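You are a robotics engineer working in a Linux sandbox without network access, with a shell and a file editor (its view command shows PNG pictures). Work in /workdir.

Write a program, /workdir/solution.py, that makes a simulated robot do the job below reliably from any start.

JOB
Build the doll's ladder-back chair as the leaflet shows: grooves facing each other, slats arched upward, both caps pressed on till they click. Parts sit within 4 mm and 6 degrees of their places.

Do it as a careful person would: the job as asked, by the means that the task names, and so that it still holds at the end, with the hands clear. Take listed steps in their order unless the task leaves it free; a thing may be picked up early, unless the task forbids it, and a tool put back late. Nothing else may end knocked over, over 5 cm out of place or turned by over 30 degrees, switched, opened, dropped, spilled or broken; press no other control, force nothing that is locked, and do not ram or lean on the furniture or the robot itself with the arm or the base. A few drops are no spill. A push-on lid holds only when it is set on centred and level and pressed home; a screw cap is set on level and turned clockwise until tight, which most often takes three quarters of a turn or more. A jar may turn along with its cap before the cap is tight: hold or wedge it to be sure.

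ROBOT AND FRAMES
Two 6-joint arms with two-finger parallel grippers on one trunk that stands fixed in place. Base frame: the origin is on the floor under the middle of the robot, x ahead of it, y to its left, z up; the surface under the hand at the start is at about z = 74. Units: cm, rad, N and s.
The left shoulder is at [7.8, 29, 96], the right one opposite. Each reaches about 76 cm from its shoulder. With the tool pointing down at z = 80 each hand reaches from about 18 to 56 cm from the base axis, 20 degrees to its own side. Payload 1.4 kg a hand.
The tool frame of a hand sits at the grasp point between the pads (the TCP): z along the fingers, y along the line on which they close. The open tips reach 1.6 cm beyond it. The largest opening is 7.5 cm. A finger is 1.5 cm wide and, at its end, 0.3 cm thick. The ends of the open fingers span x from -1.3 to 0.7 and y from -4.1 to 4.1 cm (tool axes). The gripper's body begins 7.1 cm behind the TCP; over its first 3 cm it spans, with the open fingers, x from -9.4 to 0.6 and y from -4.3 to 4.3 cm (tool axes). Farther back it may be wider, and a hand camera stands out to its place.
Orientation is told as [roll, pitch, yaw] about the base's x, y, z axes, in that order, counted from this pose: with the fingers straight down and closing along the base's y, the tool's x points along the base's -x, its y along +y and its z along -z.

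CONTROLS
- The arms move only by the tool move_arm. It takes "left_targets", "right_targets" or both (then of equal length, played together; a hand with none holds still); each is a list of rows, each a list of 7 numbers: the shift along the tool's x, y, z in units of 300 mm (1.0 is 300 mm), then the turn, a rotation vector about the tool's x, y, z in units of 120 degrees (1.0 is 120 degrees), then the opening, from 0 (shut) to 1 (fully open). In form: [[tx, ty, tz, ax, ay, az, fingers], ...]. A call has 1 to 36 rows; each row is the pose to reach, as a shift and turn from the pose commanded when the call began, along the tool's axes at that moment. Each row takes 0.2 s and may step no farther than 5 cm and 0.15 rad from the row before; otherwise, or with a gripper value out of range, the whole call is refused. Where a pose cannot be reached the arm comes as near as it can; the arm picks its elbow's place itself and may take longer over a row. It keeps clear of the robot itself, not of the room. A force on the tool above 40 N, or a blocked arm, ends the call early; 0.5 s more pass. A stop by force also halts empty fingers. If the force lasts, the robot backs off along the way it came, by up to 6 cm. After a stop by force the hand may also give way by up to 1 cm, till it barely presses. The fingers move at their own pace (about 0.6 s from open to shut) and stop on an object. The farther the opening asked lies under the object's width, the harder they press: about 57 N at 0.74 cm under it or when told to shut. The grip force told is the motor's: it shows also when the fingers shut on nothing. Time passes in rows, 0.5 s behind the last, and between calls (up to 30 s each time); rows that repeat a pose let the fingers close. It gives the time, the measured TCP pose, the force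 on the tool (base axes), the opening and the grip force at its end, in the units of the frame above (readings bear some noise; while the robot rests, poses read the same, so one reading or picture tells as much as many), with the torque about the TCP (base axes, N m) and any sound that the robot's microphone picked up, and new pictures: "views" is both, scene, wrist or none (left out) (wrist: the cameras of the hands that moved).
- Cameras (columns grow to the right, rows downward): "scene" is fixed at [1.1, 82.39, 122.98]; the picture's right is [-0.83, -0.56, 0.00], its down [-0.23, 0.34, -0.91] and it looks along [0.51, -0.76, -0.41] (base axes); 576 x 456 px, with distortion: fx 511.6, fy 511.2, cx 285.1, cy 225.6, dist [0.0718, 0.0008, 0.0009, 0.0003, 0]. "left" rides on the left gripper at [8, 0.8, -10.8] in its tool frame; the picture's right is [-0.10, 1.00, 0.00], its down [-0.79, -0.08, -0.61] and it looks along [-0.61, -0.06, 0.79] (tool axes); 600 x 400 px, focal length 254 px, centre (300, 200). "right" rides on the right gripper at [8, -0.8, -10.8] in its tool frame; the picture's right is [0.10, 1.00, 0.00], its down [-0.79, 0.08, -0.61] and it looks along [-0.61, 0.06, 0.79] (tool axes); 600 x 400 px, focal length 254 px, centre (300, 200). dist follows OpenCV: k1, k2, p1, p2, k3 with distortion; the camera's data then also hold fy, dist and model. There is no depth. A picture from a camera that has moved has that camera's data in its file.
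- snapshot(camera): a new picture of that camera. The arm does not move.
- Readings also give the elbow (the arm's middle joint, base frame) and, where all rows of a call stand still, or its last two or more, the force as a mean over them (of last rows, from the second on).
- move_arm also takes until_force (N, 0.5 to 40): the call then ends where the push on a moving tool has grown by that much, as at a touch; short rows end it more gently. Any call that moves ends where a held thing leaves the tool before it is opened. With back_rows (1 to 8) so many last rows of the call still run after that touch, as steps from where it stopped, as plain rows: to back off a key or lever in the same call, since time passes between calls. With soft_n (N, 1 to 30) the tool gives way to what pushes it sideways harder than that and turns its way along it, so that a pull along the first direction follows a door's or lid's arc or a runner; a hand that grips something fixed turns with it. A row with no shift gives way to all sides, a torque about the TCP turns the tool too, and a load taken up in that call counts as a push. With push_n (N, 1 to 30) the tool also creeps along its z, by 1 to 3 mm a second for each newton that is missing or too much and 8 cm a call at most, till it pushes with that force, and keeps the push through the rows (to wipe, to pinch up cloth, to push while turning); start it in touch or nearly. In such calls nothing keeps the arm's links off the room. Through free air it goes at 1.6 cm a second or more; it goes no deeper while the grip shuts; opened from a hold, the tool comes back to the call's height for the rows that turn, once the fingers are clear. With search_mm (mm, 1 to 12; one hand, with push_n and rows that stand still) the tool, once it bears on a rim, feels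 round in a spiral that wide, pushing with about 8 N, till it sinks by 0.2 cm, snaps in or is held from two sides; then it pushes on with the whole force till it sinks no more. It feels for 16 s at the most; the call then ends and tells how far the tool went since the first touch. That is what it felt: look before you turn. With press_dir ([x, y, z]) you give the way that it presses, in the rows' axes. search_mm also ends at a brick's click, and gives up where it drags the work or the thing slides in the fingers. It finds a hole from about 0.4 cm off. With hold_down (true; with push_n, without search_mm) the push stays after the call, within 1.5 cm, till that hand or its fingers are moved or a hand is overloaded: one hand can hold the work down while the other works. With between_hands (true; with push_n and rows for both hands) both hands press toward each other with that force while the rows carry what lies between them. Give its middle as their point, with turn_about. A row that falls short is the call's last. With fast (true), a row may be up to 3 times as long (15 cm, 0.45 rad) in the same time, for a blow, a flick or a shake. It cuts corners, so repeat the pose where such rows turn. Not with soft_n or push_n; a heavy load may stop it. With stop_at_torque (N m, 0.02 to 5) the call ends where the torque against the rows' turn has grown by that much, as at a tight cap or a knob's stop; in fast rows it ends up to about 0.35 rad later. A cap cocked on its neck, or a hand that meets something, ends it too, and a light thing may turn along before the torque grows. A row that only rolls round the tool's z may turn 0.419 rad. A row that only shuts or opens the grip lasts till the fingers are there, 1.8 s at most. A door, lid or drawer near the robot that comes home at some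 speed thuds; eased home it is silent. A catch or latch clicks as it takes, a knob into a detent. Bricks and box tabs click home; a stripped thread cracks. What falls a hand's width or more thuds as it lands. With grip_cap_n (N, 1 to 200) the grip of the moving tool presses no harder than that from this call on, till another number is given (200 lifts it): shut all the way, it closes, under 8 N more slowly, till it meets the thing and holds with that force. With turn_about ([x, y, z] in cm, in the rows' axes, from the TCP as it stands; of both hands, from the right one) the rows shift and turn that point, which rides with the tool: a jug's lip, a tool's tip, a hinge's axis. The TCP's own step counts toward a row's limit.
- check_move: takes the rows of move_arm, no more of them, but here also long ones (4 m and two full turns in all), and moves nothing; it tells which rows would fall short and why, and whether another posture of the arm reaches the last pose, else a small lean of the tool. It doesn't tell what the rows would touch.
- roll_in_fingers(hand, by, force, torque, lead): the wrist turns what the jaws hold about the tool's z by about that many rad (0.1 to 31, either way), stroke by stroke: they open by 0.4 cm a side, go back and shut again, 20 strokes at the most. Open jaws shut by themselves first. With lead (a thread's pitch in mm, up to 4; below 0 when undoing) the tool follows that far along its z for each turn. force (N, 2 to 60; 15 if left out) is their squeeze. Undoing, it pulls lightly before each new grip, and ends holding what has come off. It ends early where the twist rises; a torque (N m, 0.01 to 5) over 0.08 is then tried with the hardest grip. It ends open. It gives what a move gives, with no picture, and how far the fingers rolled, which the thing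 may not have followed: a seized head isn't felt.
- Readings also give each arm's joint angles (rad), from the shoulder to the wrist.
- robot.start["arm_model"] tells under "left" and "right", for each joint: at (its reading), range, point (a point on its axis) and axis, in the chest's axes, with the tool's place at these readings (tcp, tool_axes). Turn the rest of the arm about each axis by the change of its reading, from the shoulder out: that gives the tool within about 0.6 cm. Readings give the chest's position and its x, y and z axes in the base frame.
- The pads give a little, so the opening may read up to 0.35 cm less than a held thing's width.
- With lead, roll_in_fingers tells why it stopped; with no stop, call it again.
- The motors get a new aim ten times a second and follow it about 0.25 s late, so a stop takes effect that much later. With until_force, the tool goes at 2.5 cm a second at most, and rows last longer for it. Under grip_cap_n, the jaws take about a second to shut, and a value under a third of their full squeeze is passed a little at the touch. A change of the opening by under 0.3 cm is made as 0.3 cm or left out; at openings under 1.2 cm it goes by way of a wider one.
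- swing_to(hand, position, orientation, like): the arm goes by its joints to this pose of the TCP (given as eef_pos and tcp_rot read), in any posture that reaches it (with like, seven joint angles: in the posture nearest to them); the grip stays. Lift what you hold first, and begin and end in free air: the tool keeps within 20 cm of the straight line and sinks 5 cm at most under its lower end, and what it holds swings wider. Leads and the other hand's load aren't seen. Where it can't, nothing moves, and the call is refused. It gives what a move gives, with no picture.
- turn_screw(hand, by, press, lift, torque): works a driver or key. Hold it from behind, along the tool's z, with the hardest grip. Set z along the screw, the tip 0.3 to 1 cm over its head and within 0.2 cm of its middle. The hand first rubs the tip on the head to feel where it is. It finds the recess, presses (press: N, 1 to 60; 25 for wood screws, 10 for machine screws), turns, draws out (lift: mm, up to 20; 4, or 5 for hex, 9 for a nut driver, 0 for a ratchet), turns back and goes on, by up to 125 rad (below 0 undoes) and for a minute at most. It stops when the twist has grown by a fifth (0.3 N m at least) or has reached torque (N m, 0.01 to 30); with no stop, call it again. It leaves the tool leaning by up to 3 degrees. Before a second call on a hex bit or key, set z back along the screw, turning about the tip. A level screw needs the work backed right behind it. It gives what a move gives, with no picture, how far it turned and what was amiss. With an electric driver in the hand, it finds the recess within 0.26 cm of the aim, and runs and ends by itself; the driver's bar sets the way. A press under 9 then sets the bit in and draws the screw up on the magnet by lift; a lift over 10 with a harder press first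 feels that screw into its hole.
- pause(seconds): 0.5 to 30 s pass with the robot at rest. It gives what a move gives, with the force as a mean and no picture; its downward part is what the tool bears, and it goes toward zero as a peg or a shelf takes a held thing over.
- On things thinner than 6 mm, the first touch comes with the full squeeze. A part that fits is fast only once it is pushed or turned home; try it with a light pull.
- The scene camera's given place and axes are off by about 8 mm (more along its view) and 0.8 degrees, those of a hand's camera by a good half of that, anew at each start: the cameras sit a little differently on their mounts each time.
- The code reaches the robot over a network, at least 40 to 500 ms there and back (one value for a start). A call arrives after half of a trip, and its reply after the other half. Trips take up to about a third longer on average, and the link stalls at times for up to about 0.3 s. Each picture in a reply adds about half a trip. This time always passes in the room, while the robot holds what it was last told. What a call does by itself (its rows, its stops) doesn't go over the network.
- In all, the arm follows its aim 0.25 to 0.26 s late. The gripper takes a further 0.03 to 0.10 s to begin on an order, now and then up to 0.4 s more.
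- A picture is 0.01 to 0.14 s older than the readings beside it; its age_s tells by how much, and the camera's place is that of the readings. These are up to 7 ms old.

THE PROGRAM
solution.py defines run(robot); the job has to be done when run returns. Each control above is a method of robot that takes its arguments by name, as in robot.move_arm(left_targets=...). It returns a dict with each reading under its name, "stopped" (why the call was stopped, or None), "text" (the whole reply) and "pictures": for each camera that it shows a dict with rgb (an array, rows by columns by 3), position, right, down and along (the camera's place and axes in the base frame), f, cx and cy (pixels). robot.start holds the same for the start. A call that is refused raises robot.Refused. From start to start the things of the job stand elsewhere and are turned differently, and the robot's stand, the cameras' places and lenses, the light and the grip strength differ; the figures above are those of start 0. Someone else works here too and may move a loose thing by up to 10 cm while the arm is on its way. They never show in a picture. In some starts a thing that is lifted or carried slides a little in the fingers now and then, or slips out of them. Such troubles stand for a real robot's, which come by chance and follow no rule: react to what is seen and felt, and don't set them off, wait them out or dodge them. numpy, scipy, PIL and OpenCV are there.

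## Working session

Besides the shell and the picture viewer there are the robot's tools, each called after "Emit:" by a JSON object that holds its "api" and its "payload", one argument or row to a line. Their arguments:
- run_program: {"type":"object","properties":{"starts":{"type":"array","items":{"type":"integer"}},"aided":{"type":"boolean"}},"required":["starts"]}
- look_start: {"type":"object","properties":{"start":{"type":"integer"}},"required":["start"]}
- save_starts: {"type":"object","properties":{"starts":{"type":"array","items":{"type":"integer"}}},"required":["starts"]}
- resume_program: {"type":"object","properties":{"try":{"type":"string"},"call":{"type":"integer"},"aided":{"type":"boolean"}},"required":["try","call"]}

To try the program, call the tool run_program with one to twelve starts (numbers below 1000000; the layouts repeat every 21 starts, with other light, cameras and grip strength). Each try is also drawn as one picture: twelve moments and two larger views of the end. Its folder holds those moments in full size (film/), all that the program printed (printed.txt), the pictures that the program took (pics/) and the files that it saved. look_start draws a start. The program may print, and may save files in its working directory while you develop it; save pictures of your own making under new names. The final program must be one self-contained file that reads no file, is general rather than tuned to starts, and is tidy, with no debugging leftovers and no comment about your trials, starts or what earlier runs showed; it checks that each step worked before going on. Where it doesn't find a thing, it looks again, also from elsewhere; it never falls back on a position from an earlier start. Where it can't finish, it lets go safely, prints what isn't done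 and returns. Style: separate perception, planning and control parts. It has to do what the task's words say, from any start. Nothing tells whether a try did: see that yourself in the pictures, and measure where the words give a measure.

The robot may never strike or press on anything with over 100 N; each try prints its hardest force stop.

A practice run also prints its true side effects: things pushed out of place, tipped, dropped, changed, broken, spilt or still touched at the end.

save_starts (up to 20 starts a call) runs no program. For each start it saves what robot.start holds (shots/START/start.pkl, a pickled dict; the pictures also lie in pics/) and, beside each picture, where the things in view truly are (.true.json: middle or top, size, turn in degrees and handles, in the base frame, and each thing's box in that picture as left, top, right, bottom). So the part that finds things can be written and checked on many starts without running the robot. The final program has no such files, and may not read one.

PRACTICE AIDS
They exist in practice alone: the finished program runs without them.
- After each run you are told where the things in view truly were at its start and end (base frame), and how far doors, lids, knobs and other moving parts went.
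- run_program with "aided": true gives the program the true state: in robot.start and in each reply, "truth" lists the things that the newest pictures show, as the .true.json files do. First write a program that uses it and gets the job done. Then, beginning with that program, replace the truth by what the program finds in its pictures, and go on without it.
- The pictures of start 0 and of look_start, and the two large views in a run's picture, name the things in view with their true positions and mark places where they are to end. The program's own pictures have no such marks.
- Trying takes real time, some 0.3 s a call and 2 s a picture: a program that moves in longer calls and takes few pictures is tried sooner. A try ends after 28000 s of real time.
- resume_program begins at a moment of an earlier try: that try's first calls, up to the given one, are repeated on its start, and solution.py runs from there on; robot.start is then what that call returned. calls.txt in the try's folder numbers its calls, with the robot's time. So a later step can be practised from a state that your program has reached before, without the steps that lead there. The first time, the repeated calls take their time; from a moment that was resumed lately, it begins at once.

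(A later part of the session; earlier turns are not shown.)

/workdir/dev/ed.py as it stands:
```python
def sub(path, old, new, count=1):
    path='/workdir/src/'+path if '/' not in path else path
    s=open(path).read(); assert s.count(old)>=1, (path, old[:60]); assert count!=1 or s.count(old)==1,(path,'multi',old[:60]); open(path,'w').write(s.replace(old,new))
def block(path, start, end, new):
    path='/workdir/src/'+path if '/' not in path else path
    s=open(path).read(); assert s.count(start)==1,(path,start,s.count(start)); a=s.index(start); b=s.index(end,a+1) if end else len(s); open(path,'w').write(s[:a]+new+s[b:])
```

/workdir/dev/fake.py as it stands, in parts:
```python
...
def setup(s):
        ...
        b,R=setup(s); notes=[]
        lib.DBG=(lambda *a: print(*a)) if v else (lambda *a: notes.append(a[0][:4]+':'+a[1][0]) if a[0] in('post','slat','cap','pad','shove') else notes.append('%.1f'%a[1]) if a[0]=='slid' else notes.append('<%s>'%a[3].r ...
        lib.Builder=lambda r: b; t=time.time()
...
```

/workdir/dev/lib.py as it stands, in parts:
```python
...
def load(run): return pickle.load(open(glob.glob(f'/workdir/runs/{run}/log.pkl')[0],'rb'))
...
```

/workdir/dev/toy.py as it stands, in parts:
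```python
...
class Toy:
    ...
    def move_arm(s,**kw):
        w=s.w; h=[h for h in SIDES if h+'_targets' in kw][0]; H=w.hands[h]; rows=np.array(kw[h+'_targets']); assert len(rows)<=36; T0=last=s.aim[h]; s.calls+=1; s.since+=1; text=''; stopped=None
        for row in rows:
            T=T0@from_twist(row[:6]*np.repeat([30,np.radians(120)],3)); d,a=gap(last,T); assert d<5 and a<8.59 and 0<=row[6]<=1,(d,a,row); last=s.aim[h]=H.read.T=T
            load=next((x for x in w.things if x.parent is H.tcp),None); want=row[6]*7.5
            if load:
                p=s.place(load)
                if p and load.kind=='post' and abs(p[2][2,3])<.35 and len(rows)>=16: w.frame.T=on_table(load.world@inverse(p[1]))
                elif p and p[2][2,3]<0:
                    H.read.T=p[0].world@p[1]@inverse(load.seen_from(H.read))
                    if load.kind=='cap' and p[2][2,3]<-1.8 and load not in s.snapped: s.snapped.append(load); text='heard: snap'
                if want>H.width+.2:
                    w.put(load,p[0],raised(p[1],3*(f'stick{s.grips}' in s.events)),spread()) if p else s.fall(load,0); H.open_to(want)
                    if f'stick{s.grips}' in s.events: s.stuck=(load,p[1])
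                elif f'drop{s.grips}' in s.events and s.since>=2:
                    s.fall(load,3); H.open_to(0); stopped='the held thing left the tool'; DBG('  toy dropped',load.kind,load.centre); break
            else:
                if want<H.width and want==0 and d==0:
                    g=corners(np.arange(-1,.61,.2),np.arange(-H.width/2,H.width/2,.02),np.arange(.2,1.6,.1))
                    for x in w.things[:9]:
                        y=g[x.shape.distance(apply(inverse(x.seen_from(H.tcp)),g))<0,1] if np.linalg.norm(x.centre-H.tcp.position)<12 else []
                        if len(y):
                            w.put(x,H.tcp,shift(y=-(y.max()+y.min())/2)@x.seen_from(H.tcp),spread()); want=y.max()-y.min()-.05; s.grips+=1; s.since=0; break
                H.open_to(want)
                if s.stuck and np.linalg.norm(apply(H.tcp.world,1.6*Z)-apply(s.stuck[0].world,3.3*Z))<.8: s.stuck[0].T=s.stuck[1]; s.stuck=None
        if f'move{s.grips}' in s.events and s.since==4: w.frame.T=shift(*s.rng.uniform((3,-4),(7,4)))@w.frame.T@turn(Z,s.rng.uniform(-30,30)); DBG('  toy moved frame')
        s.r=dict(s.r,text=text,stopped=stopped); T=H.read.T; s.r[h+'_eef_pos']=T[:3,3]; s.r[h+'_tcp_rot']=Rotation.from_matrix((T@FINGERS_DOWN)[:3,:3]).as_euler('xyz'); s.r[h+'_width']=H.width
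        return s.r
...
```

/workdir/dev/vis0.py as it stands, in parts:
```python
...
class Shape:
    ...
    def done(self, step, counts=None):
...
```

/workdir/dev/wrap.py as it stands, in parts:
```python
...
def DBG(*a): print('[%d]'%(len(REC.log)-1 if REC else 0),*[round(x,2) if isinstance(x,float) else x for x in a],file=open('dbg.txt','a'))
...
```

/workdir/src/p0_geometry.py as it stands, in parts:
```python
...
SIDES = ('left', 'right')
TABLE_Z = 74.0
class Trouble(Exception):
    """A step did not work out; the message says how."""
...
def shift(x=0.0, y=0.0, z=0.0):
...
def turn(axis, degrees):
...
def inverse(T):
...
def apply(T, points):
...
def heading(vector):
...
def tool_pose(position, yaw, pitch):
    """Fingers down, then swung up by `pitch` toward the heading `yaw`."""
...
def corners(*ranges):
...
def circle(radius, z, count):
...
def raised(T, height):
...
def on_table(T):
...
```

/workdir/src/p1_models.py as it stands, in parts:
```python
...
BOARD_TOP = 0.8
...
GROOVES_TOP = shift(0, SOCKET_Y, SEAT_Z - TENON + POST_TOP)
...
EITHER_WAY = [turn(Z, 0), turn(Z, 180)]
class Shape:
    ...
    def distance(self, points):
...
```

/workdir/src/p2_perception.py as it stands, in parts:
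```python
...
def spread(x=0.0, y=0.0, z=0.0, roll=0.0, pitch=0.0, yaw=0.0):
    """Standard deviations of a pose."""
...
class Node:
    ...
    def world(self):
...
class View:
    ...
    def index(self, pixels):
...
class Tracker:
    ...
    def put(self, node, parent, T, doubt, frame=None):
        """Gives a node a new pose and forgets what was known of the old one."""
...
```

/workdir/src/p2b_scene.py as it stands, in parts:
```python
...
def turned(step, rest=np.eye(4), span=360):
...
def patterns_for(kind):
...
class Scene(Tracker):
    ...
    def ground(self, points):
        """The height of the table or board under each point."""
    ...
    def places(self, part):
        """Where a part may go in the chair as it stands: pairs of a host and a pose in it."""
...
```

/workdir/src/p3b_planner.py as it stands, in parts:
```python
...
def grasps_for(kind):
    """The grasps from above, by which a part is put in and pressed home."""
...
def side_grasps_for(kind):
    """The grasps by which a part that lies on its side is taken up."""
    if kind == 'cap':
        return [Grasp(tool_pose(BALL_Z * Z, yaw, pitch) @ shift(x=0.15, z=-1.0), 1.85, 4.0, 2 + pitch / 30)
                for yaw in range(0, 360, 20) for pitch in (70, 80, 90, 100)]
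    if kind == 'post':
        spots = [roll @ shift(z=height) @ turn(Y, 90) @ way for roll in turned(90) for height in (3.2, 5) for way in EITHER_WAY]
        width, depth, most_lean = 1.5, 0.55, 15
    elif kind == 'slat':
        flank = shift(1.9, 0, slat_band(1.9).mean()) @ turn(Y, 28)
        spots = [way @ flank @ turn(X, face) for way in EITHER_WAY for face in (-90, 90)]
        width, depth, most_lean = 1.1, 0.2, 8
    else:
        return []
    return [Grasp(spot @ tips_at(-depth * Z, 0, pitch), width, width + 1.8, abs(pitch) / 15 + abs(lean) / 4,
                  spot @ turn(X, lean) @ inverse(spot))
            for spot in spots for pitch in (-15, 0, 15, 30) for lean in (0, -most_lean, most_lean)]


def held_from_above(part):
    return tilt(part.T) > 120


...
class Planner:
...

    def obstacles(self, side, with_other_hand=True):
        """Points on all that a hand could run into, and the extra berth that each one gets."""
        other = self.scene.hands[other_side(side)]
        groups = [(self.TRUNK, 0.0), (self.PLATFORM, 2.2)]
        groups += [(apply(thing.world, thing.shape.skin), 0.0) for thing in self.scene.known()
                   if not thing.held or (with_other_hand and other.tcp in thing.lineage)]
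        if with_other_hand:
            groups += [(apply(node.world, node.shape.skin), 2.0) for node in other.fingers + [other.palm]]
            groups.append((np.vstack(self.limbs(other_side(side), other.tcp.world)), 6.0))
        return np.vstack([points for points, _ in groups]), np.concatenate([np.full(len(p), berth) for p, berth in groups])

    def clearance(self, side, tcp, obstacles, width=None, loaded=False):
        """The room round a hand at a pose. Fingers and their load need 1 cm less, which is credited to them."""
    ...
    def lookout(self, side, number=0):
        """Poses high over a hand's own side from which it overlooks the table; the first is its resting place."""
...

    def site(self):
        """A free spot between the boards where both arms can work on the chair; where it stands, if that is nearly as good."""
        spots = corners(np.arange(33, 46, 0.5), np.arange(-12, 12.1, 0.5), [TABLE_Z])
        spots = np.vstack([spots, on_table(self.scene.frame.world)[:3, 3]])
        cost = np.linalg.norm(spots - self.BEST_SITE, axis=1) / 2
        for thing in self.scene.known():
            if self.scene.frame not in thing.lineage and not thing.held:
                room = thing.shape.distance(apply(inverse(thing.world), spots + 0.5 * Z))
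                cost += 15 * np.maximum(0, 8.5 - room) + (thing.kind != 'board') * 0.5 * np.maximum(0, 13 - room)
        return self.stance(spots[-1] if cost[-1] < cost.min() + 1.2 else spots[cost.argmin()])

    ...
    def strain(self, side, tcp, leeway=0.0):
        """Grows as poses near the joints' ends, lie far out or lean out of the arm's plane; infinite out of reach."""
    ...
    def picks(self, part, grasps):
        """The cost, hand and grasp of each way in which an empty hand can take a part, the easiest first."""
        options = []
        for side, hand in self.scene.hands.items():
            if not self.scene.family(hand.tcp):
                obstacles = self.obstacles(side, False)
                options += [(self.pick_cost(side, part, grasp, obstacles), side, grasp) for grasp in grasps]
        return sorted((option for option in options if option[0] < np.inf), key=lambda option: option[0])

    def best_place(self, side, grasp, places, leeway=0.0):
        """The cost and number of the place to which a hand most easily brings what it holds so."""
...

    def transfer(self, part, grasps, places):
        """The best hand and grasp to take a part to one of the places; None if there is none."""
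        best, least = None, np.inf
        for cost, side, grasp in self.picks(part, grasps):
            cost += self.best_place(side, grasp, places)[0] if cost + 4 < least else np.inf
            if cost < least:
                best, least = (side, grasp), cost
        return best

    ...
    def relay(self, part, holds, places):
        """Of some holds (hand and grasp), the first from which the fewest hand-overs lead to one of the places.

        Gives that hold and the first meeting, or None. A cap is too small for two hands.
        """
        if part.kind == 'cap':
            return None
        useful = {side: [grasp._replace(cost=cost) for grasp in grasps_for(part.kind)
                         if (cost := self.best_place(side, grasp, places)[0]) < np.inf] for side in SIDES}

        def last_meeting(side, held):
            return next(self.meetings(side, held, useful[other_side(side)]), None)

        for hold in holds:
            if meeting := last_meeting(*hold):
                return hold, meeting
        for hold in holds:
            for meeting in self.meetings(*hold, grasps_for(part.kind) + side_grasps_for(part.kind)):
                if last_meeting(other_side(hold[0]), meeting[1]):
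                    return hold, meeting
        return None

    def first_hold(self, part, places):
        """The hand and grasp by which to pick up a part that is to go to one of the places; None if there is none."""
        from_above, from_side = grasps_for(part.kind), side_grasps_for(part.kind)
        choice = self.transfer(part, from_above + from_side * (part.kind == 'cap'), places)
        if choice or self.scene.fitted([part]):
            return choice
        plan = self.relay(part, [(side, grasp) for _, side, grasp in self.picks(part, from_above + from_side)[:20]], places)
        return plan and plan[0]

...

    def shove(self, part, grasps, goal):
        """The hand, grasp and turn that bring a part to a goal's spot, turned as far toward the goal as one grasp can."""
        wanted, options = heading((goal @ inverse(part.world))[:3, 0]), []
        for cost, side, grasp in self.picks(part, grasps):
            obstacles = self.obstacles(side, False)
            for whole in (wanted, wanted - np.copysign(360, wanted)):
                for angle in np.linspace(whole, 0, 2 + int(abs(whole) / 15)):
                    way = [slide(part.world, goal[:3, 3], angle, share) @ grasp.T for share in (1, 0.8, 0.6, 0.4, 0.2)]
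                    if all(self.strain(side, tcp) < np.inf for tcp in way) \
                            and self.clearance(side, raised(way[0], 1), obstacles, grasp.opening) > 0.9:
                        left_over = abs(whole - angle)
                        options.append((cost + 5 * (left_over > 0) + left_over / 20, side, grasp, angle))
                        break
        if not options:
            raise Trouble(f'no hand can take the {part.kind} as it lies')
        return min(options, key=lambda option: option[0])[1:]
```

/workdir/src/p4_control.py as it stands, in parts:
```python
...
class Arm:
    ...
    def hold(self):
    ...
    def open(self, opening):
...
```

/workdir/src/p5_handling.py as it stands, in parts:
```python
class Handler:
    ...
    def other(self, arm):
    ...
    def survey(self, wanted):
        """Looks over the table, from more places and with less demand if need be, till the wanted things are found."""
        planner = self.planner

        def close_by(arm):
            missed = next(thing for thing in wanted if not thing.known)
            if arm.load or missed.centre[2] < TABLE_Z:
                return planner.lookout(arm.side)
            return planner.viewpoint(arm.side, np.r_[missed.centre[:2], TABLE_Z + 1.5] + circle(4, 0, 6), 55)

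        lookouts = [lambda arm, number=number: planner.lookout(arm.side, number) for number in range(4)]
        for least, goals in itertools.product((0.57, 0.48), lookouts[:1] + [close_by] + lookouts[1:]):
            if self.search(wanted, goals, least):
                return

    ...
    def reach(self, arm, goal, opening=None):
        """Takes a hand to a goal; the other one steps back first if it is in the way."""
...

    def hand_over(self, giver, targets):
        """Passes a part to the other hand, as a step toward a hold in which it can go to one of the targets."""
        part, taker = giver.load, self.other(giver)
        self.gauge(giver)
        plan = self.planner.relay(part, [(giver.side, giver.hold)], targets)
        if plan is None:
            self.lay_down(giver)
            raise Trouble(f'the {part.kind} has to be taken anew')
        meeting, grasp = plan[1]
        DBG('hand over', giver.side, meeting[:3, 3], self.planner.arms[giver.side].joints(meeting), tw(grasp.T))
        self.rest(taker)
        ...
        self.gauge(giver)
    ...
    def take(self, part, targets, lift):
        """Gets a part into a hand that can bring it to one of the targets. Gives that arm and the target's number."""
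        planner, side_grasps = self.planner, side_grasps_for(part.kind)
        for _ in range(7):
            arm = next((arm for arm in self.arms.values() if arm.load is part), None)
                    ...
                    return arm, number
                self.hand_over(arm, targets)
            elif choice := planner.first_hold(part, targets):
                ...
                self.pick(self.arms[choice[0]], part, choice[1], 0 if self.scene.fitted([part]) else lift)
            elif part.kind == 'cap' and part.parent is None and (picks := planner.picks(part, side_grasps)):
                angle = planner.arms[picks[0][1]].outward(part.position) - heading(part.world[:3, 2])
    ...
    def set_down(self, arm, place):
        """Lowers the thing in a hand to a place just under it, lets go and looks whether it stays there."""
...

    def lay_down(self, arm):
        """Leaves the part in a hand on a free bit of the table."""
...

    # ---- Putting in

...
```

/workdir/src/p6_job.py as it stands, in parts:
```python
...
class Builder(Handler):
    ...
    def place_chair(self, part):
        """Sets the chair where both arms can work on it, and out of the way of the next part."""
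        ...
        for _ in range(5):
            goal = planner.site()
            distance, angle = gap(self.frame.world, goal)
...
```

```bash
cat /tmp/bash_jobs.1000/538a1e985e00/stdout | cut -c1-330; cat /tmp/bash_jobs.1000/538a1e985e00/stderr | tail -5
```

```text
0 ok cpu 72 rows 1618 calls 172 shov:l post:r <29 -8 1.0> post:l <26 10 1.0> slat:l <23 -2 1.0> 5.8 <23 -0 1.0> slat:l <23 -2 1.0> 5.9 <23 -0 1.0> slat:l <23 -2 1.0> 3.8 <23 -0 1.0> cap:l <26 5 1.0> cap:r <26 3 1.0> pad:r <29 49 1.0> <20 -0 0.8> <26 6 1.0> <20 -0 0.8> <26 6 1.0>
1 ok cpu 68 rows 1556 calls 167 shov:r post:r <29 -9 1.0> post:l <26 10 1.0> slat:l <20 35 1.0> 5.5 <20 -0 1.0> slat:l <23 -2 1.0> 5.9 <23 -0 1.0> slat:l <23 -2 1.0> 3.8 <23 -0 1.0> cap:l <26 5 1.0> cap:r <26 3 1.0> pad:r <29 49 1.0> <20 -0 0.8> <23 6 1.0> <20 -0 1.0> <23 6 1.0>
2 ok cpu 66 rows 1647 calls 170 shov:r post:r post:l slat:l 5.8 slat:l 5.9 slat:l 3.8 cap:l cap:r pad:r
3 ok cpu 67 rows 1734 calls 184 shov:l shov:l post:r post:l slat:l 5.8 slat:l 5.9 slat:l 3.8 cap:l cap:r pad:r
4 ok cpu 65 rows 1626 calls 171 shov:l post:r post:l slat:l 5.8 slat:l 5.9 slat:l 3.8 cap:l cap:r pad:r
5 ok cpu 62 rows 1605 calls 170 shov:l post:r post:l slat:l 5.8 slat:l 5.9 slat:l 3.8 cap:l cap:r pad:r
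6 ok cpu 52 rows 1581 calls 171 shov:l post:r post:l slat:l 5.8 slat:l 5.9 slat:l 3.8 cap:l cap:r pad:r
7 ok cpu 69 rows 1600 calls 172 shov:r post:r post:l slat:l 5.8 slat:l 5.9 slat:l 3.8 cap:l cap:r pad:r
8 ok cpu 64 rows 1593 calls 170 shov:r post:r post:l slat:l 5.8 slat:l 5.9 slat:l 3.8 cap:l cap:r pad:r
9 ok cpu 63 rows 1546 calls 166 shov:r post:r post:l slat:l 5.8 slat:l 5.9 slat:l 3.8 cap:l cap:r pad:r
10 ok cpu 65 rows 1620 calls 179 shov:l shov:l post:r post:l slat:l 5.8 slat:l 5.9 slat:l 3.8 cap:l cap:r pad:r
11 ok cpu 68 rows 1600 calls 169 shov:r post:r post:l slat:l 5.8 slat:l 5.9 slat:l 3.8 cap:l cap:r pad:r
12 ok cpu 70 rows 1633 calls 177 shov:r shov:l post:r post:l slat:l 5.8 slat:l 5.9 slat:l 3.8 cap:l cap:r pad:r
13 ok cpu 72 rows 1695 calls 181 shov:l shov:l post:r post:l slat:l 5.8 slat:l 5.9 slat:l 3.8 cap:l cap:r pad:r
14 ok cpu 69 rows 1691 calls 182 shov:l shov:l post:r post:l slat:l 5.8 slat:l 5.9 slat:l 3.8 cap:l cap:r pad:r
15 ok cpu 66 rows 1558 calls 170 shov:l post:r post:l slat:l 5.8 slat:l 5.9 slat:l 3.8 cap:l cap:r pad:r
16 ok cpu 66 rows 1621 calls 171 shov:l post:r post:l slat:l 5.8 slat:l 5.9 slat:l 3.8 cap:l cap:r pad:r
17 ok cpu 61 rows 1667 calls 171 shov:l post:r post:l slat:l 5.8 slat:l 5.9 slat:l 3.8 cap:l cap:r pad:r
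18 ok cpu 66 rows 1522 calls 166 shov:l post:r post:l slat:l 5.8 slat:l 5.9 slat:l 3.8 cap:l cap:r pad:r
19 ok cpu 72 rows 1481 calls 163 shov:r post:r post:l slat:l 5.8 slat:l 5.9 slat:l 3.8 cap:l cap:r pad:r
20 ok cpu 62 rows 1668 calls 173 shov:l post:r post:l slat:l 5.8 slat:l 5.9 slat:l 3.8 cap:l cap:r pad:r
```

```bash
cd /workdir/dev && export OMP_NUM_THREADS=1 OPENBLAS_NUM_THREADS=1 && python - <<'E'
s=open('toy.py').read()
s=s.replace("""                if p and load.kind=='post' and abs(p[2][2,3])<.35 and len(rows)>=16: w.frame.T=on_table(load.world@inverse(p[1]))
                elif p and""","                if p and")
open('toy.py','w').write(s)
E
cat > rec.py <<'E'
"""rec.py kind n : planning for a part dropped along its way"""
from fake import *
import lib
kind=sys.argv[1]; n0=int(sys.argv[3]) if len(sys.argv)>3 else 0
for n in range(n0,n0+int(sys.argv[2])):
    rng=np.random.default_rng(n); b,R=setup(n%21); sc=b.scene; pl=b.planner; notes=[]
    lib.DBG=lambda *a: notes.append(a[0][:4]+':'+a[1][0]) if a[0] in('post','slat','cap','pad','shove','hand over') else 0
    sc.put(sc.frame,None,pl.site(),spread()); order=sc.posts+sc.slats+sc.caps+[sc.pad]
    x=rng.choice([p for p in order if p.kind==kind])
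    for p in order[:order.index(x)]: sc.put(p,*sc.places(p)[0],spread()); b.done.append(p)
    c=x.centre+rng.uniform(0,.9)*(sc.frame.position-x.centre)+rng.normal(0,3,3)
    for _ in range(300):
        p=patterns_for(x.kind)[0]; T=shift(*c[:2],sc.ground(c))@turn(Z,rng.uniform(0,360))@p.rests[rng.integers(len(p.rests))]; pts=apply(T,x.shape.skin)
        if pts[:,0].min()>25 and all(o.shape.distance(apply(inverse(o.world),pts)).min()>-.02 for o in sc.things if o is not x): break
        c=c+rng.normal(0,1,3)
    sc.put(x,None,T,spread()); t=time.time(); c=x.centre
    try:
        for a in b.arms.values(): b.reach(a,pl.lookout(a.side),0.)
        b.place_chair(x); getattr(b,'fit_'+kind)(x); res='ok'
    except Exception as e: res=repr(e)+' '+' '.join(y.name for y in traceback.extract_tb(e.__traceback__)[1:])
    print(n,kind,'(%.0f %.0f)'%tuple(c[:2]),'h%.0f'%heading(T[:3,2]),res,'%.0fs'%(time.time()-t),*notes,flush=True)
E
(timeout 550 python rec.py post 20 > ../tmp/f1.txt 2>&1 & timeout 550 python rec.py slat 20 > ../tmp/f2.txt 2>&1; wait); cat ../tmp/f1.txt ../tmp/f2.txt | grep -v 'no truth'
```

```text
0 post (52 26) h-7 ok 8s post:l hand:l
1 post (40 -7) h-170 ok 4s post:r hand:r
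2 post (49 13) h-123 ok 8s post:l hand:l
3 post (47 25) h113 ok 9s post:l hand:l
4 post (49 22) h-164 ok 8s post:l hand:l
5 post (41 9) h-42 Trouble('no hand can take the post as it lies') fit_post take 1s
6 post (40 -9) h-61 ok 7s post:r hand:r
7 post (40 2) h-136 ok 8s post:l hand:l
8 post (33 5) h-67 ok 11s post:r hand:r
9 post (46 -16) h-6 ok 5s post:r hand:r
10 post (50 18) h-16 ok 7s post:l hand:l
11 post (48 -13) h-6 ok 8s post:r hand:r
12 post (42 7) h83 ok 10s shov:l post:l hand:l
13 post (44 8) h161 ok 9s post:l hand:l
14 post (44 -27) h17 ok 7s post:r hand:r
15 post (38 8) h-173 ok 8s post:l hand:l
16 post (47 26) h-172 ok 10s post:l hand:l
17 post (47 25) h163 ok 12s post:l hand:l
18 post (47 7) h-157 ok 8s post:l hand:l
19 post (40 2) h-101 ok 10s shov:l post:l hand:l
0 slat (41 36) h59 ok 10s slat:l hand:l hand:r
1 slat (39 1) h100 ok 8s shov:l slat:r hand:r
2 slat (39 19) h-8 ok 11s slat:l hand:l hand:r
3 slat (38 30) h-114 ok 11s slat:l hand:l hand:r
4 slat (41 27) h14 ok 11s slat:l hand:l hand:r
5 slat (37 12) h-132 ok 6s shov:l slat:l hand:l
6 slat (36 29) h-151 ok 10s slat:l hand:l hand:r
7 slat (37 4) h44 ok 9s shov:l shov:r shov:r slat:r hand:r
8 slat (31 5) h144 Trouble('no hand can take the frame as it lies') place_chair shove shove 1s
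9 slat (39 27) h-113 ok 10s slat:l hand:l hand:r
10 slat (38 25) h1 ok 10s slat:l hand:l hand:r
11 slat (49 18) h64 ok 10s slat:l hand:l hand:r
12 slat (40 7) h39 ok 13s shov:l slat:r hand:r
13 slat (40 10) h71 ok 9s shov:l slat:l hand:l
14 slat (44 15) h-73 ok 8s slat:r hand:r
15 slat (32 10) h143 ok 12s slat:l hand:l hand:r
16 slat (43 32) h98 ok 10s slat:l hand:l hand:r
17 slat (36 31) h-131 ok 19s slat:l hand:l hand:r
18 slat (42 10) h-67 ok 6s shov:l slat:l hand:l
19 slat (40 3) h60 ok 9s shov:l slat:r hand:r
```

```bash
cd /workdir/dev && export OMP_NUM_THREADS=1 OPENBLAS_NUM_THREADS=1 && cat > s8.py <<'E'
import sys; sys.argv=['',sys.argv[1],'1',sys.argv[2]]
exec(open('rec.py').read())
print('frame',sc.frame.position,'site',pl.site()[:3,3],'boards',[(x.position,heading(x.world[:3,0])) for x in sc.boards])
print(len(pl.picks(x,side_grasps_for(kind))),len(pl.picks(sc.frame,grasps_for('frame'))), x.position,x.centre)
for side in SIDES:
    ob=pl.obstacles(side,False)
    print(side,sorted([(round(float(pl.clearance(side,raised(x.world@g.lean@g.T,.3),ob,g.opening)),1),round(float(pl.strain(side,x.world@g.lean@g.T)),1)) for g in side_grasps_for(kind) if (x.world@g.lean@g.T)[2,2]<-.5 and pl.strain(side,x.world@g.lean@g.T)<99])[-4:])
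print([(round(float(c),1),s,g.T[:2,3]) for c,s,g in pl.picks(sc.frame,grasps_for('frame'))])
E
python s8.py post 5; python s8.py slat 8
```

```text
5 post (41 9) h-42 Trouble('no hand can take the post as it lies') fit_post take 1s
frame [37.  1. 74.] site [36.  0. 74.] boards [(array([47.1, 32.7, 74. ]), np.float64(-90.0)), (array([ 47.4, -26.5,  74. ]), np.float64(-89.0))]
0 13 [34.81 14.53 74.73] [40.65  9.27 74.73]
left [(0.6, 3.0), (0.8, 2.9), (1.0, 3.0), (1.0, 3.1)]
right [(-0.6, 3.9), (-0.6, 3.9), (-0.6, 4.1), (0.6, 4.9)]
[(3.4, 'left', array([-0.55, -3.97])), (3.4, 'right', array([ 4.43, -1.25])), (3.4, 'left', array([-0.22, -3.97])), (3.5, 'right', array([ 4.43, -0.92])), (3.5, 'right', array([ 0.22, -3.97])), (3.6, 'right', array([ 0.55, -3.97])), (4.0, 'left', array([-0.85, -3.97])), (4.0, 'right', array([ 4.43, -1.55])), (4.1, 'left', array([ 4.43, -1.25])), (4.1, 'left', array([ 4.43, -0.92])), (4.4, 'right', array([ 0.85, -3.97])), (4.8, 'left', array([ 4.43, -1.55])), (5.7, 'left', array([ 4.43, -0.48]))]
8 slat (31 5) h144 Trouble('no hand can take the frame as it lies') place_chair shove shove 1s
frame [37.  1. 74.] site [42.5 -3.  74. ] boards [(array([45.1, 33.3, 74. ]), np.float64(-94.0)), (array([ 45.2, -27.4,  74. ]), np.float64(-89.0))]
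0 6 [32.86  4.25 74.2 ] [31.4  5.3 74.2]
left [(-0.2, 3.0), (-0.1, 2.7), (-0.1, 3.0), (-0.0, 3.0)]
right [(-0.6, 3.6), (-0.5, 3.3), (-0.4, 3.5), (-0.2, 4.5)]
[(3.4, 'left', array([-0.55, -3.97])), (3.4, 'left', array([-0.22, -3.97])), (3.5, 'right', array([ 0.22, -3.97])), (3.6, 'right', array([ 0.55, -3.97])), (4.0, 'left', array([-0.85, -3.97])), (4.4, 'right', array([ 0.85, -3.97]))]
```

```bash
cd /workdir/dev && export OMP_NUM_THREADS=1 OPENBLAS_NUM_THREADS=1 && python - <<'E'
from ed import *
P='p3b_planner.py'
sub(P,'''    def site(self):
        """A free spot between the boards where both arms can work on the chair; where it stands, if that is nearly as good."""''','''    def site(self, part):
        """A free place for the chair, well away from a part that is wanted; where it stands, if that is nearly as good."""''')
sub(P,"(thing.kind != 'board') * 0.5 * np.maximum(0, 13 - room)","(thing is part) * np.maximum(0, 16 - room)")
sub(P,"def obstacles(self, side, with_other_hand=True):","def obstacles(self, side, with_other_hand=True, without=None):")
sub(P,"if not thing.held or (with_other_hand and other.tcp in thing.lineage)]","if without not in thing.lineage and (not thing.held or (with_other_hand and other.tcp in thing.lineage))]")
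sub(P,"""            obstacles = self.obstacles(side, False)
            for whole""","""            obstacles = self.obstacles(side, False, part)
            for whole""")
sub('p6_job.py',"planner.site()","planner.site(part)")
E
sed -i 's/pl.site()/pl.site(None)/' rec.py s8.py
(python rec.py post 1 5; python rec.py slat 1 8;  timeout 500 python rec.py pad 24 ) > ../tmp/f1.txt 2>&1 & timeout 550 python rec.py cap 36 > ../tmp/f2.txt 2>&1; wait; cat ../tmp/f1.txt ../tmp/f2.txt | grep -v 'no truth' | sed 's/fit_cap//; s/Trouble(.the cap has yet to be pressed home.)/SIDE/'
```

```text
5 post (41 9) h-42 ok 11s shov:l post:l hand:l
8 slat (31 5) h144 Trouble('no hand can take the slat as it lies') fit_slat thread_slat take 11s shov:l
0 pad (44 -6) h0 ok 18s shov:l pad:l
1 pad (45 -17) h0 ok 18s pad:r
2 pad (48 -29) h0 ok 22s pad:r
3 pad (29 -24) h0 ok 22s pad:r
4 pad (37 4) h0 Trouble('no hand can take the pad as it lies') fit_pad lay_in_pad take 1s shov:l
5 pad (36 -10) h0 ok 21s pad:r
6 pad (45 -23) h0 ok 30s pad:r
7 pad (42 -18) h0 ok 21s pad:r
8 pad (38 -29) h0 ok 19s pad:r
9 pad (37 -11) h0 ok 22s pad:r
10 pad (37 -8) h0 Trouble('no hand can take the pad as it lies') fit_pad lay_in_pad take 2s shov:l
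11 pad (47 -32) h0 ok 27s pad:r
12 pad (47 -23) h0 ok 19s pad:r
13 pad (31 -4) h0 ok 39s pad:l
14 pad (36 -12) h0 ok 24s pad:r
15 pad (40 -13) h0 ok 24s pad:r
16 pad (43 -9) h0 Trouble('no hand can take the pad as it lies') fit_pad lay_in_pad take 0s
17 pad (40 -8) h0 ok 22s pad:r
18 pad (42 -19) h0 ok 31s pad:r
19 pad (40 -21) h0 ok 17s pad:r
20 pad (46 -12) h0 ok 23s pad:r
21 pad (44 -12) h0 ok 21s pad:r
22 pad (40 -26) h0 ok 17s pad:r
23 pad (46 -16) h0 ok 19s pad:r
0 cap (37 -13) h149 ok 4s cap:r
1 cap (40 -0) h-73 ok 2s shov:l cap:r
2 cap (40 -28) h-53 ok 1s cap:r
3 cap (43 -8) h0 ok 4s cap:r
4 cap (53 -11) h91 Trouble('no hand gets a good hold of the cap')  take 3s shov:r shov:r shov:r shov:r shov:r shov:r shov:r
5 cap (42 -7) h48 ok 2s shov:l cap:r
6 cap (26 27) h0 ok 3s cap:l
7 cap (40 -6) h134 Trouble('no hand can take the cap as it lies')  take 1s shov:l
8 cap (33 -3) h-174 Trouble('the left hand has no free way')  take pick approach reach travel 6s cap:l
9 cap (47 27) h-120 ok 2s cap:l
10 cap (38 -29) h140 Trouble('no hand can take the cap as it lies')  take 1s
11 cap (41 15) h-26 ok 1s cap:l
12 cap (41 1) h128 Trouble('no hand can take the cap as it lies')  take 1s shov:l
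13 cap (43 -4) h-109 Trouble('the left hand has no free way')  take shove pick approach reach travel 4s shov:l shov:l
14 cap (42 1) h107 ok 3s shov:l cap:r
15 cap (30 -4) h-82 ok 2s shov:l cap:l
16 cap (46 -2) h-172 Trouble('no hand can take the cap as it lies')  take 1s shov:l
/workdir/src/p4_control.py:82: UserWarning: Gimbal lock detected. Setting third angle to zero since it is not possible to uniquely determine all angles.
  self._play(self._aims([self._joints_for(T) for T in poses + poses[-1:]]))
/workdir/src/p4_control.py:113: UserWarning: Gimbal lock detected. Setting third angle to zero since it is not possible to uniquely determine all angles.
  self._play(self._aims([self.model.joints(T) for T in way_up] + [end + k * run_up for k in (1, 0.7, 0.4, 0.2, 0.07, 0, 0)]))
/workdir/src/p4_control.py:124: UserWarning: Gimbal lock detected. Setting third angle to zero since it is not possible to uniquely determine all angles.
  self._play(self._aims(joints[1:] + joints[-1:]))
/workdir/src/p4_control.py:140: UserWarning: Gimbal lock detected. Setting third angle to zero since it is not possible to uniquely determine all angles.
  self._play([self.aim] * 2, [opening] * 2)
/workdir/src/p4_control.py:97: UserWarning: Gimbal lock detected. Setting third angle to zero since it is not possible to uniquely determine all angles.
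  self._play(self._aims(line + [end]))
17 cap (48 -12) h49 ok 2s cap:r
18 cap (43 -9) h-67 ok 4s shov:l cap:r
19 cap (39 -4) h-11 Trouble('no hand can take the cap as it lies')  take 1s shov:l
20 cap (39 -5) h71 ok 2s shov:l cap:r
21 cap (29 24) h-97 ok 1s cap:l
22 cap (34 -35) h86 Trouble('no hand can take the cap as it lies')  take 0s
23 cap (40 11) h172 ok 5s shov:l cap:r
24 cap (29 30) h-110 ok 1s cap:l
25 cap (55 -31) h70 ok 1s cap:r
26 cap (57 -22) h-28 Trouble('no hand gets a good hold of the cap')  take 3s shov:r shov:r shov:r shov:r shov:r shov:r shov:r
27 cap (35 24) h149 Trouble('no hand can take the cap as it lies')  take 0s
28 cap (41 -5) h29 ok 2s shov:l cap:r
29 cap (35 -12) h0 ok 5s cap:r
30 cap (46 20) h-3 ok 1s cap:l
31 cap (44 -38) h-31 ok 1s cap:r
32 cap (37 -13) h-10 ok 2s cap:r
33 cap (45 -6) h-141 Trouble('no hand can take the cap as it lies')  take 1s shov:l
34 cap (44 9) h0 ok 3s cap:l
35 cap (49 11) h90 ok 2s cap:l
```

```bash
cd /workdir/dev && export OMP_NUM_THREADS=1 OPENBLAS_NUM_THREADS=1 && python - <<'E'
from ed import *
P='p3b_planner.py'
sub(P,"""1.85, 4.0, 2 + pitch / 30)
                for yaw in range(0, 360, 20) for pitch in (70, 80, 90, 100)]""","""1.85, 4.0, 2 + abs(pitch) / 30)
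                for yaw in range(0, 360, 20) for pitch in (-105, -90, -75, -60, -45, 70, 80, 90, 100, 115)]""")
block(P,"        plan = self.relay(part, [(side, grasp)","    def shove",'''        holds = [(side, grasp) for _, side, grasp in self.picks(part, from_above + from_side)[:20]]
        plan = self.relay(part, holds, places)
        return plan[0] if plan else next(iter(holds), None)

    def resting_place(self, side, part, places):
        """A pose on a free bit of the table for the part in a hand, best one from which it can later go straight to one of the places."""
        arm, obstacles, options = self.arms[side], self.obstacles(side, False), []
        spots = corners(np.arange(34, 50), np.arange(-45, 46), [TABLE_Z])
        heights = self.scene.ground(spots[:, None] + circle(part.shape.radius + 1, 0, 12))
        spots[:, 2] = heights.max(1)
        room = cdist(spots[:, :2], obstacles[0][obstacles[0][:, 2] > TABLE_Z + BOARD_TOP + 0.1, :2]).min(1) - part.shape.radius
        spot = spots[np.argmin(abs(np.linalg.norm((spots - arm.base)[:, :2], axis=1) - 33) / 4 + 20 * np.ptp(heights, 1) - np.minimum(room, 10))]
        later = np.array([grasp.T for grasp in self.useful(side, final_grasps_for(part.kind), places)] or [inverse(part.T)])
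        for number, attitude in enumerate([part.world, tool_pose((0, 0, 0), 0, 15) @ part.T]):
            for place in turned(15, attitude):
                place = shift(*spot - np.r_[apply(place, part.shape.centre)[:2], apply(place, part.shape.vertices)[:, 2].min()]) @ place
                tcp, again = place @ inverse(part.T), place @ later
                ease = np.where(again[:, 2, 2] < -0.6, self.strain(side, again) + 3 * abs(again[:, 2, 1]), np.inf).min()
                tight = max(0, 2 - self.clearance(side, raised(tcp, 1.5), obstacles, loaded=True))
                options.append((self.strain(side, tcp) + min(ease, 10) + 10 * (number + tight), place))
        return min(options, key=lambda option: option[0])[1]

''')
sub(P,"self.transfer(part, from_above + from_side * (part.kind == 'cap'), places)","self.transfer(part, final_grasps_for(part.kind), places)")
sub(P,"        from_above, from_side = grasps_for(part.kind), side_grasps_for(part.kind)\n","")
sub(P,"from_above + from_side)[:20]","all_grasps_for(part.kind))[:20]")
sub(P,"grasps_for(part.kind) + side_grasps_for(part.kind)","all_grasps_for(part.kind)")
sub('p6_job.py',"grasps_for(part.kind) + side_grasps_for(part.kind)","all_grasps_for(part.kind)")
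sub(P,"def held_from_above",'''def all_grasps_for(kind):
    return grasps_for(kind) + side_grasps_for(kind)


def final_grasps_for(kind):
    """The grasps by which a part can be brought to its place."""
    return all_grasps_for(kind) if kind == 'cap' else grasps_for(kind)


def held_from_above''')
sub(P,"""        useful = {side: [grasp._replace(cost=cost) for grasp in grasps_for(part.kind)
                         if (cost := self.best_place(side, grasp, places)[0]) < np.inf] for side in SIDES}
""","""        useful = {side: self.useful(side, grasps_for(part.kind), places) for side in SIDES}
""")
sub(P,"    def transfer(self",'''    def useful(self, side, grasps, places):
        """Those of the grasps with which a hand gets to one of the places, each at the cost of that."""
        return [grasp._replace(cost=cost) for grasp in grasps if (cost := self.best_place(side, grasp, places)[0]) < np.inf]

    def transfer(self''')
sub(P,"""        obstacles = self.obstacles(side, False)
        for strain, number in sorted((self.strain(side, place @ grasp.T, leeway / 10), n) for n, place in enumerate(places)):
            if strain < np.inf and self.clearance(side, places[number] @ grasp.T, obstacles, grasp.width + 0.8) > self.ROOM_TO_WORK - leeway:
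                return 2 * strain, number
""","""        obstacles, tcps = self.obstacles(side, False), np.reshape(places, (-1, 4, 4)) @ grasp.T
        strains = self.strain(side, tcps, leeway / 10)
        for k in np.argsort(strains):
            if strains[k] < np.inf and self.clearance(side, tcps[k], obstacles, grasp.width + 0.8) > self.ROOM_TO_WORK - leeway:
                return 2 * strains[k], k
""")
sub(P,"A cap is too small for two hands.","Only posts and slats have room for two hands.")
sub(P,"        if part.kind == 'cap':\n            return None","        if part.kind not in ('post', 'slat'):\n            return None")
P='p5_handling.py'
sub(P,"""        if plan is None:
            self.lay_down(giver)
            raise Trouble(f'the {part.kind} has to be taken anew')
""","""        if plan is None:
            self.lay_down(giver, targets)
            return
""")
sub(P,'''    def hand_over(self, giver, targets):
        """Passes a part to the other hand, as a step toward a hold in which it can go to one of the targets."""''','''    def change_hold(self, giver, targets):
        """Passes a part to the other hand, or lays it down handily, as a step toward a hold that gets it to one of the targets."""''')
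sub(P,"self.hand_over(arm","self.change_hold(arm")
sub(P,"        planner, side_grasps = self.planner, side_grasps_for(part.kind)\n","        planner = self.planner\n")
block(P,"            elif part.kind == 'cap' and part.parent is None","            else:","")
block(P,"    def lay_down","    # ---- Putting in",'''    def lay_down(self, arm, targets=()):
        """Leaves the part in a hand on a free bit of the table."""
        place = self.planner.resting_place(arm.side, arm.load, targets)
        DBG('lay down', arm.side, place[:3, 3])
        self.reach(arm, raised(place @ arm.hold.T, 3))
        self.set_down(arm, place)

''')
E
sed -i "s/'hand over')/'hand over','lay down')/" rec.py
(python rec.py slat 1 8; for n in 4 10 16; do python rec.py pad 1 $n; done;  python rec.py cap 16 36 ) > ../tmp/f1.txt 2>/dev/null & timeout 550 python rec.py cap 36 > ../tmp/f2.txt 2>/dev/null; wait; cat ../tmp/f1.txt ../tmp/f2.txt | grep -v 'no truth' | sed 's/fit_cap//; s/Trouble(.the cap has yet to be pressed home.)/SIDE/' | grep -v -E 'ok [0-9]+s (shov:l )?cap:.$'
```

```text
8 slat (31 5) h144 Trouble('no hand gets a good hold of the slat') fit_slat thread_slat take 41s shov:l slat:l lay :l slat:l lay :l slat:l lay :l slat:l
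4 pad (37 4) h0 Trouble('no hand can take the pad as it lies') fit_pad lay_in_pad take 1s shov:l
10 pad (37 -8) h0 ok 17s shov:l pad:r
16 pad (43 -9) h0 ok 19s pad:r
36 cap (46 31) h123 ok 4s cap:l lay :l cap:l
39 cap (44 -11) h60 ok 3s cap:r lay :r cap:r
46 cap (55 -20) h-14 ok 2s cap:r lay :r cap:r
50 cap (38 -9) h143 ok 4s cap:r lay :r cap:r
4 cap (53 -11) h91 ok 5s cap:r lay :r cap:r
7 cap (40 -6) h134 ok 4s cap:r lay :r cap:r
8 cap (33 -3) h-174 Trouble('the left hand has no free way')  take pick approach reach travel 5s cap:l
12 cap (41 1) h128 Trouble('no hand can take the cap as it lies')  take 2s shov:l
16 cap (46 -2) h-172 ok 5s shov:l cap:r lay :r cap:r
19 cap (39 -4) h-11 ok 4s shov:l cap:r lay :r cap:r
22 cap (34 -35) h86 Trouble('no hand can take the cap as it lies')  take 1s
26 cap (57 -22) h-28 ok 2s cap:r lay :r cap:r
27 cap (35 24) h149 ok 3s cap:l lay :l cap:l
```

```bash
cd /workdir/dev && export OMP_NUM_THREADS=1 OPENBLAS_NUM_THREADS=1 && cat > s8.py <<'E'
import sys; sys.argv=['',sys.argv[1],'1',sys.argv[2]]
exec(open('rec.py').read())
print('  frame',sc.frame.position,'picks',len(pl.picks(x,all_grasps_for(kind))),len(pl.picks(sc.frame,grasps_for('frame'))),x.centre,'near',[(o.kind,round(o.shape.distance(apply(inverse(o.world),x.vertices)).min(),1)) for o in sc.things if o is not x and o.shape.distance(apply(inverse(o.world),x.vertices)).min()<6])
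T=[h.world@t for h,t in sc.places(x)] if kind!='slat' else [sc.frame.world@GROOVES_TOP@w for w in EITHER_WAY]
print('  useful',[len(pl.useful(s,grasps_for(kind),T)) for s in SIDES])
E
for a in "slat 8" "pad 4" "cap 8" "cap 12" "cap 22"; do python s8.py $a 2>/dev/null| grep -v 'no truth' | sed 's/np.float64//g'; done
```

```text
8 slat (31 5) h144 Trouble('no hand gets a good hold of the slat') fit_slat thread_slat take 50s shov:l slat:l lay :l slat:l lay :l slat:l lay :l slat:l
  frame [45.5 -5.5 74. ] picks 4 6 [36.  16.  77.5] near [('board', (2.5))]
  useful [0, 0]
4 pad (37 4) h0 Trouble('no hand can take the pad as it lies') fit_pad lay_in_pad take 1s shov:l
  frame [45.5 -1.  74. ] picks 0 8 [36.92  4.31 74.83] near [('frame', (2.8)), ('post', (5.0))]
  useful [0, 0]
8 cap (33 -3) h-174 Trouble('the left hand has no free way') fit_cap take pick approach reach travel 5s cap:l
  frame [37.  1. 74.] picks 1 6 [32.65 -2.51 74.92] near [('frame', (0.8))]
  useful [54, 54]
12 cap (41 1) h128 Trouble('no hand can take the cap as it lies') fit_cap take 2s shov:l
  frame [33.  8. 74.] picks 0 6 [41.02  1.06 74.92] near [('frame', (3.3)), ('post', (4.8))]
  useful [72, 54]
22 cap (34 -35) h86 Trouble('no hand can take the cap as it lies') fit_cap take 1s
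  frame [37.   0.5 74. ] picks 0 6 [ 33.66 -35.46  74.92] near [('board', (0.4))]
  useful [54, 54]
```

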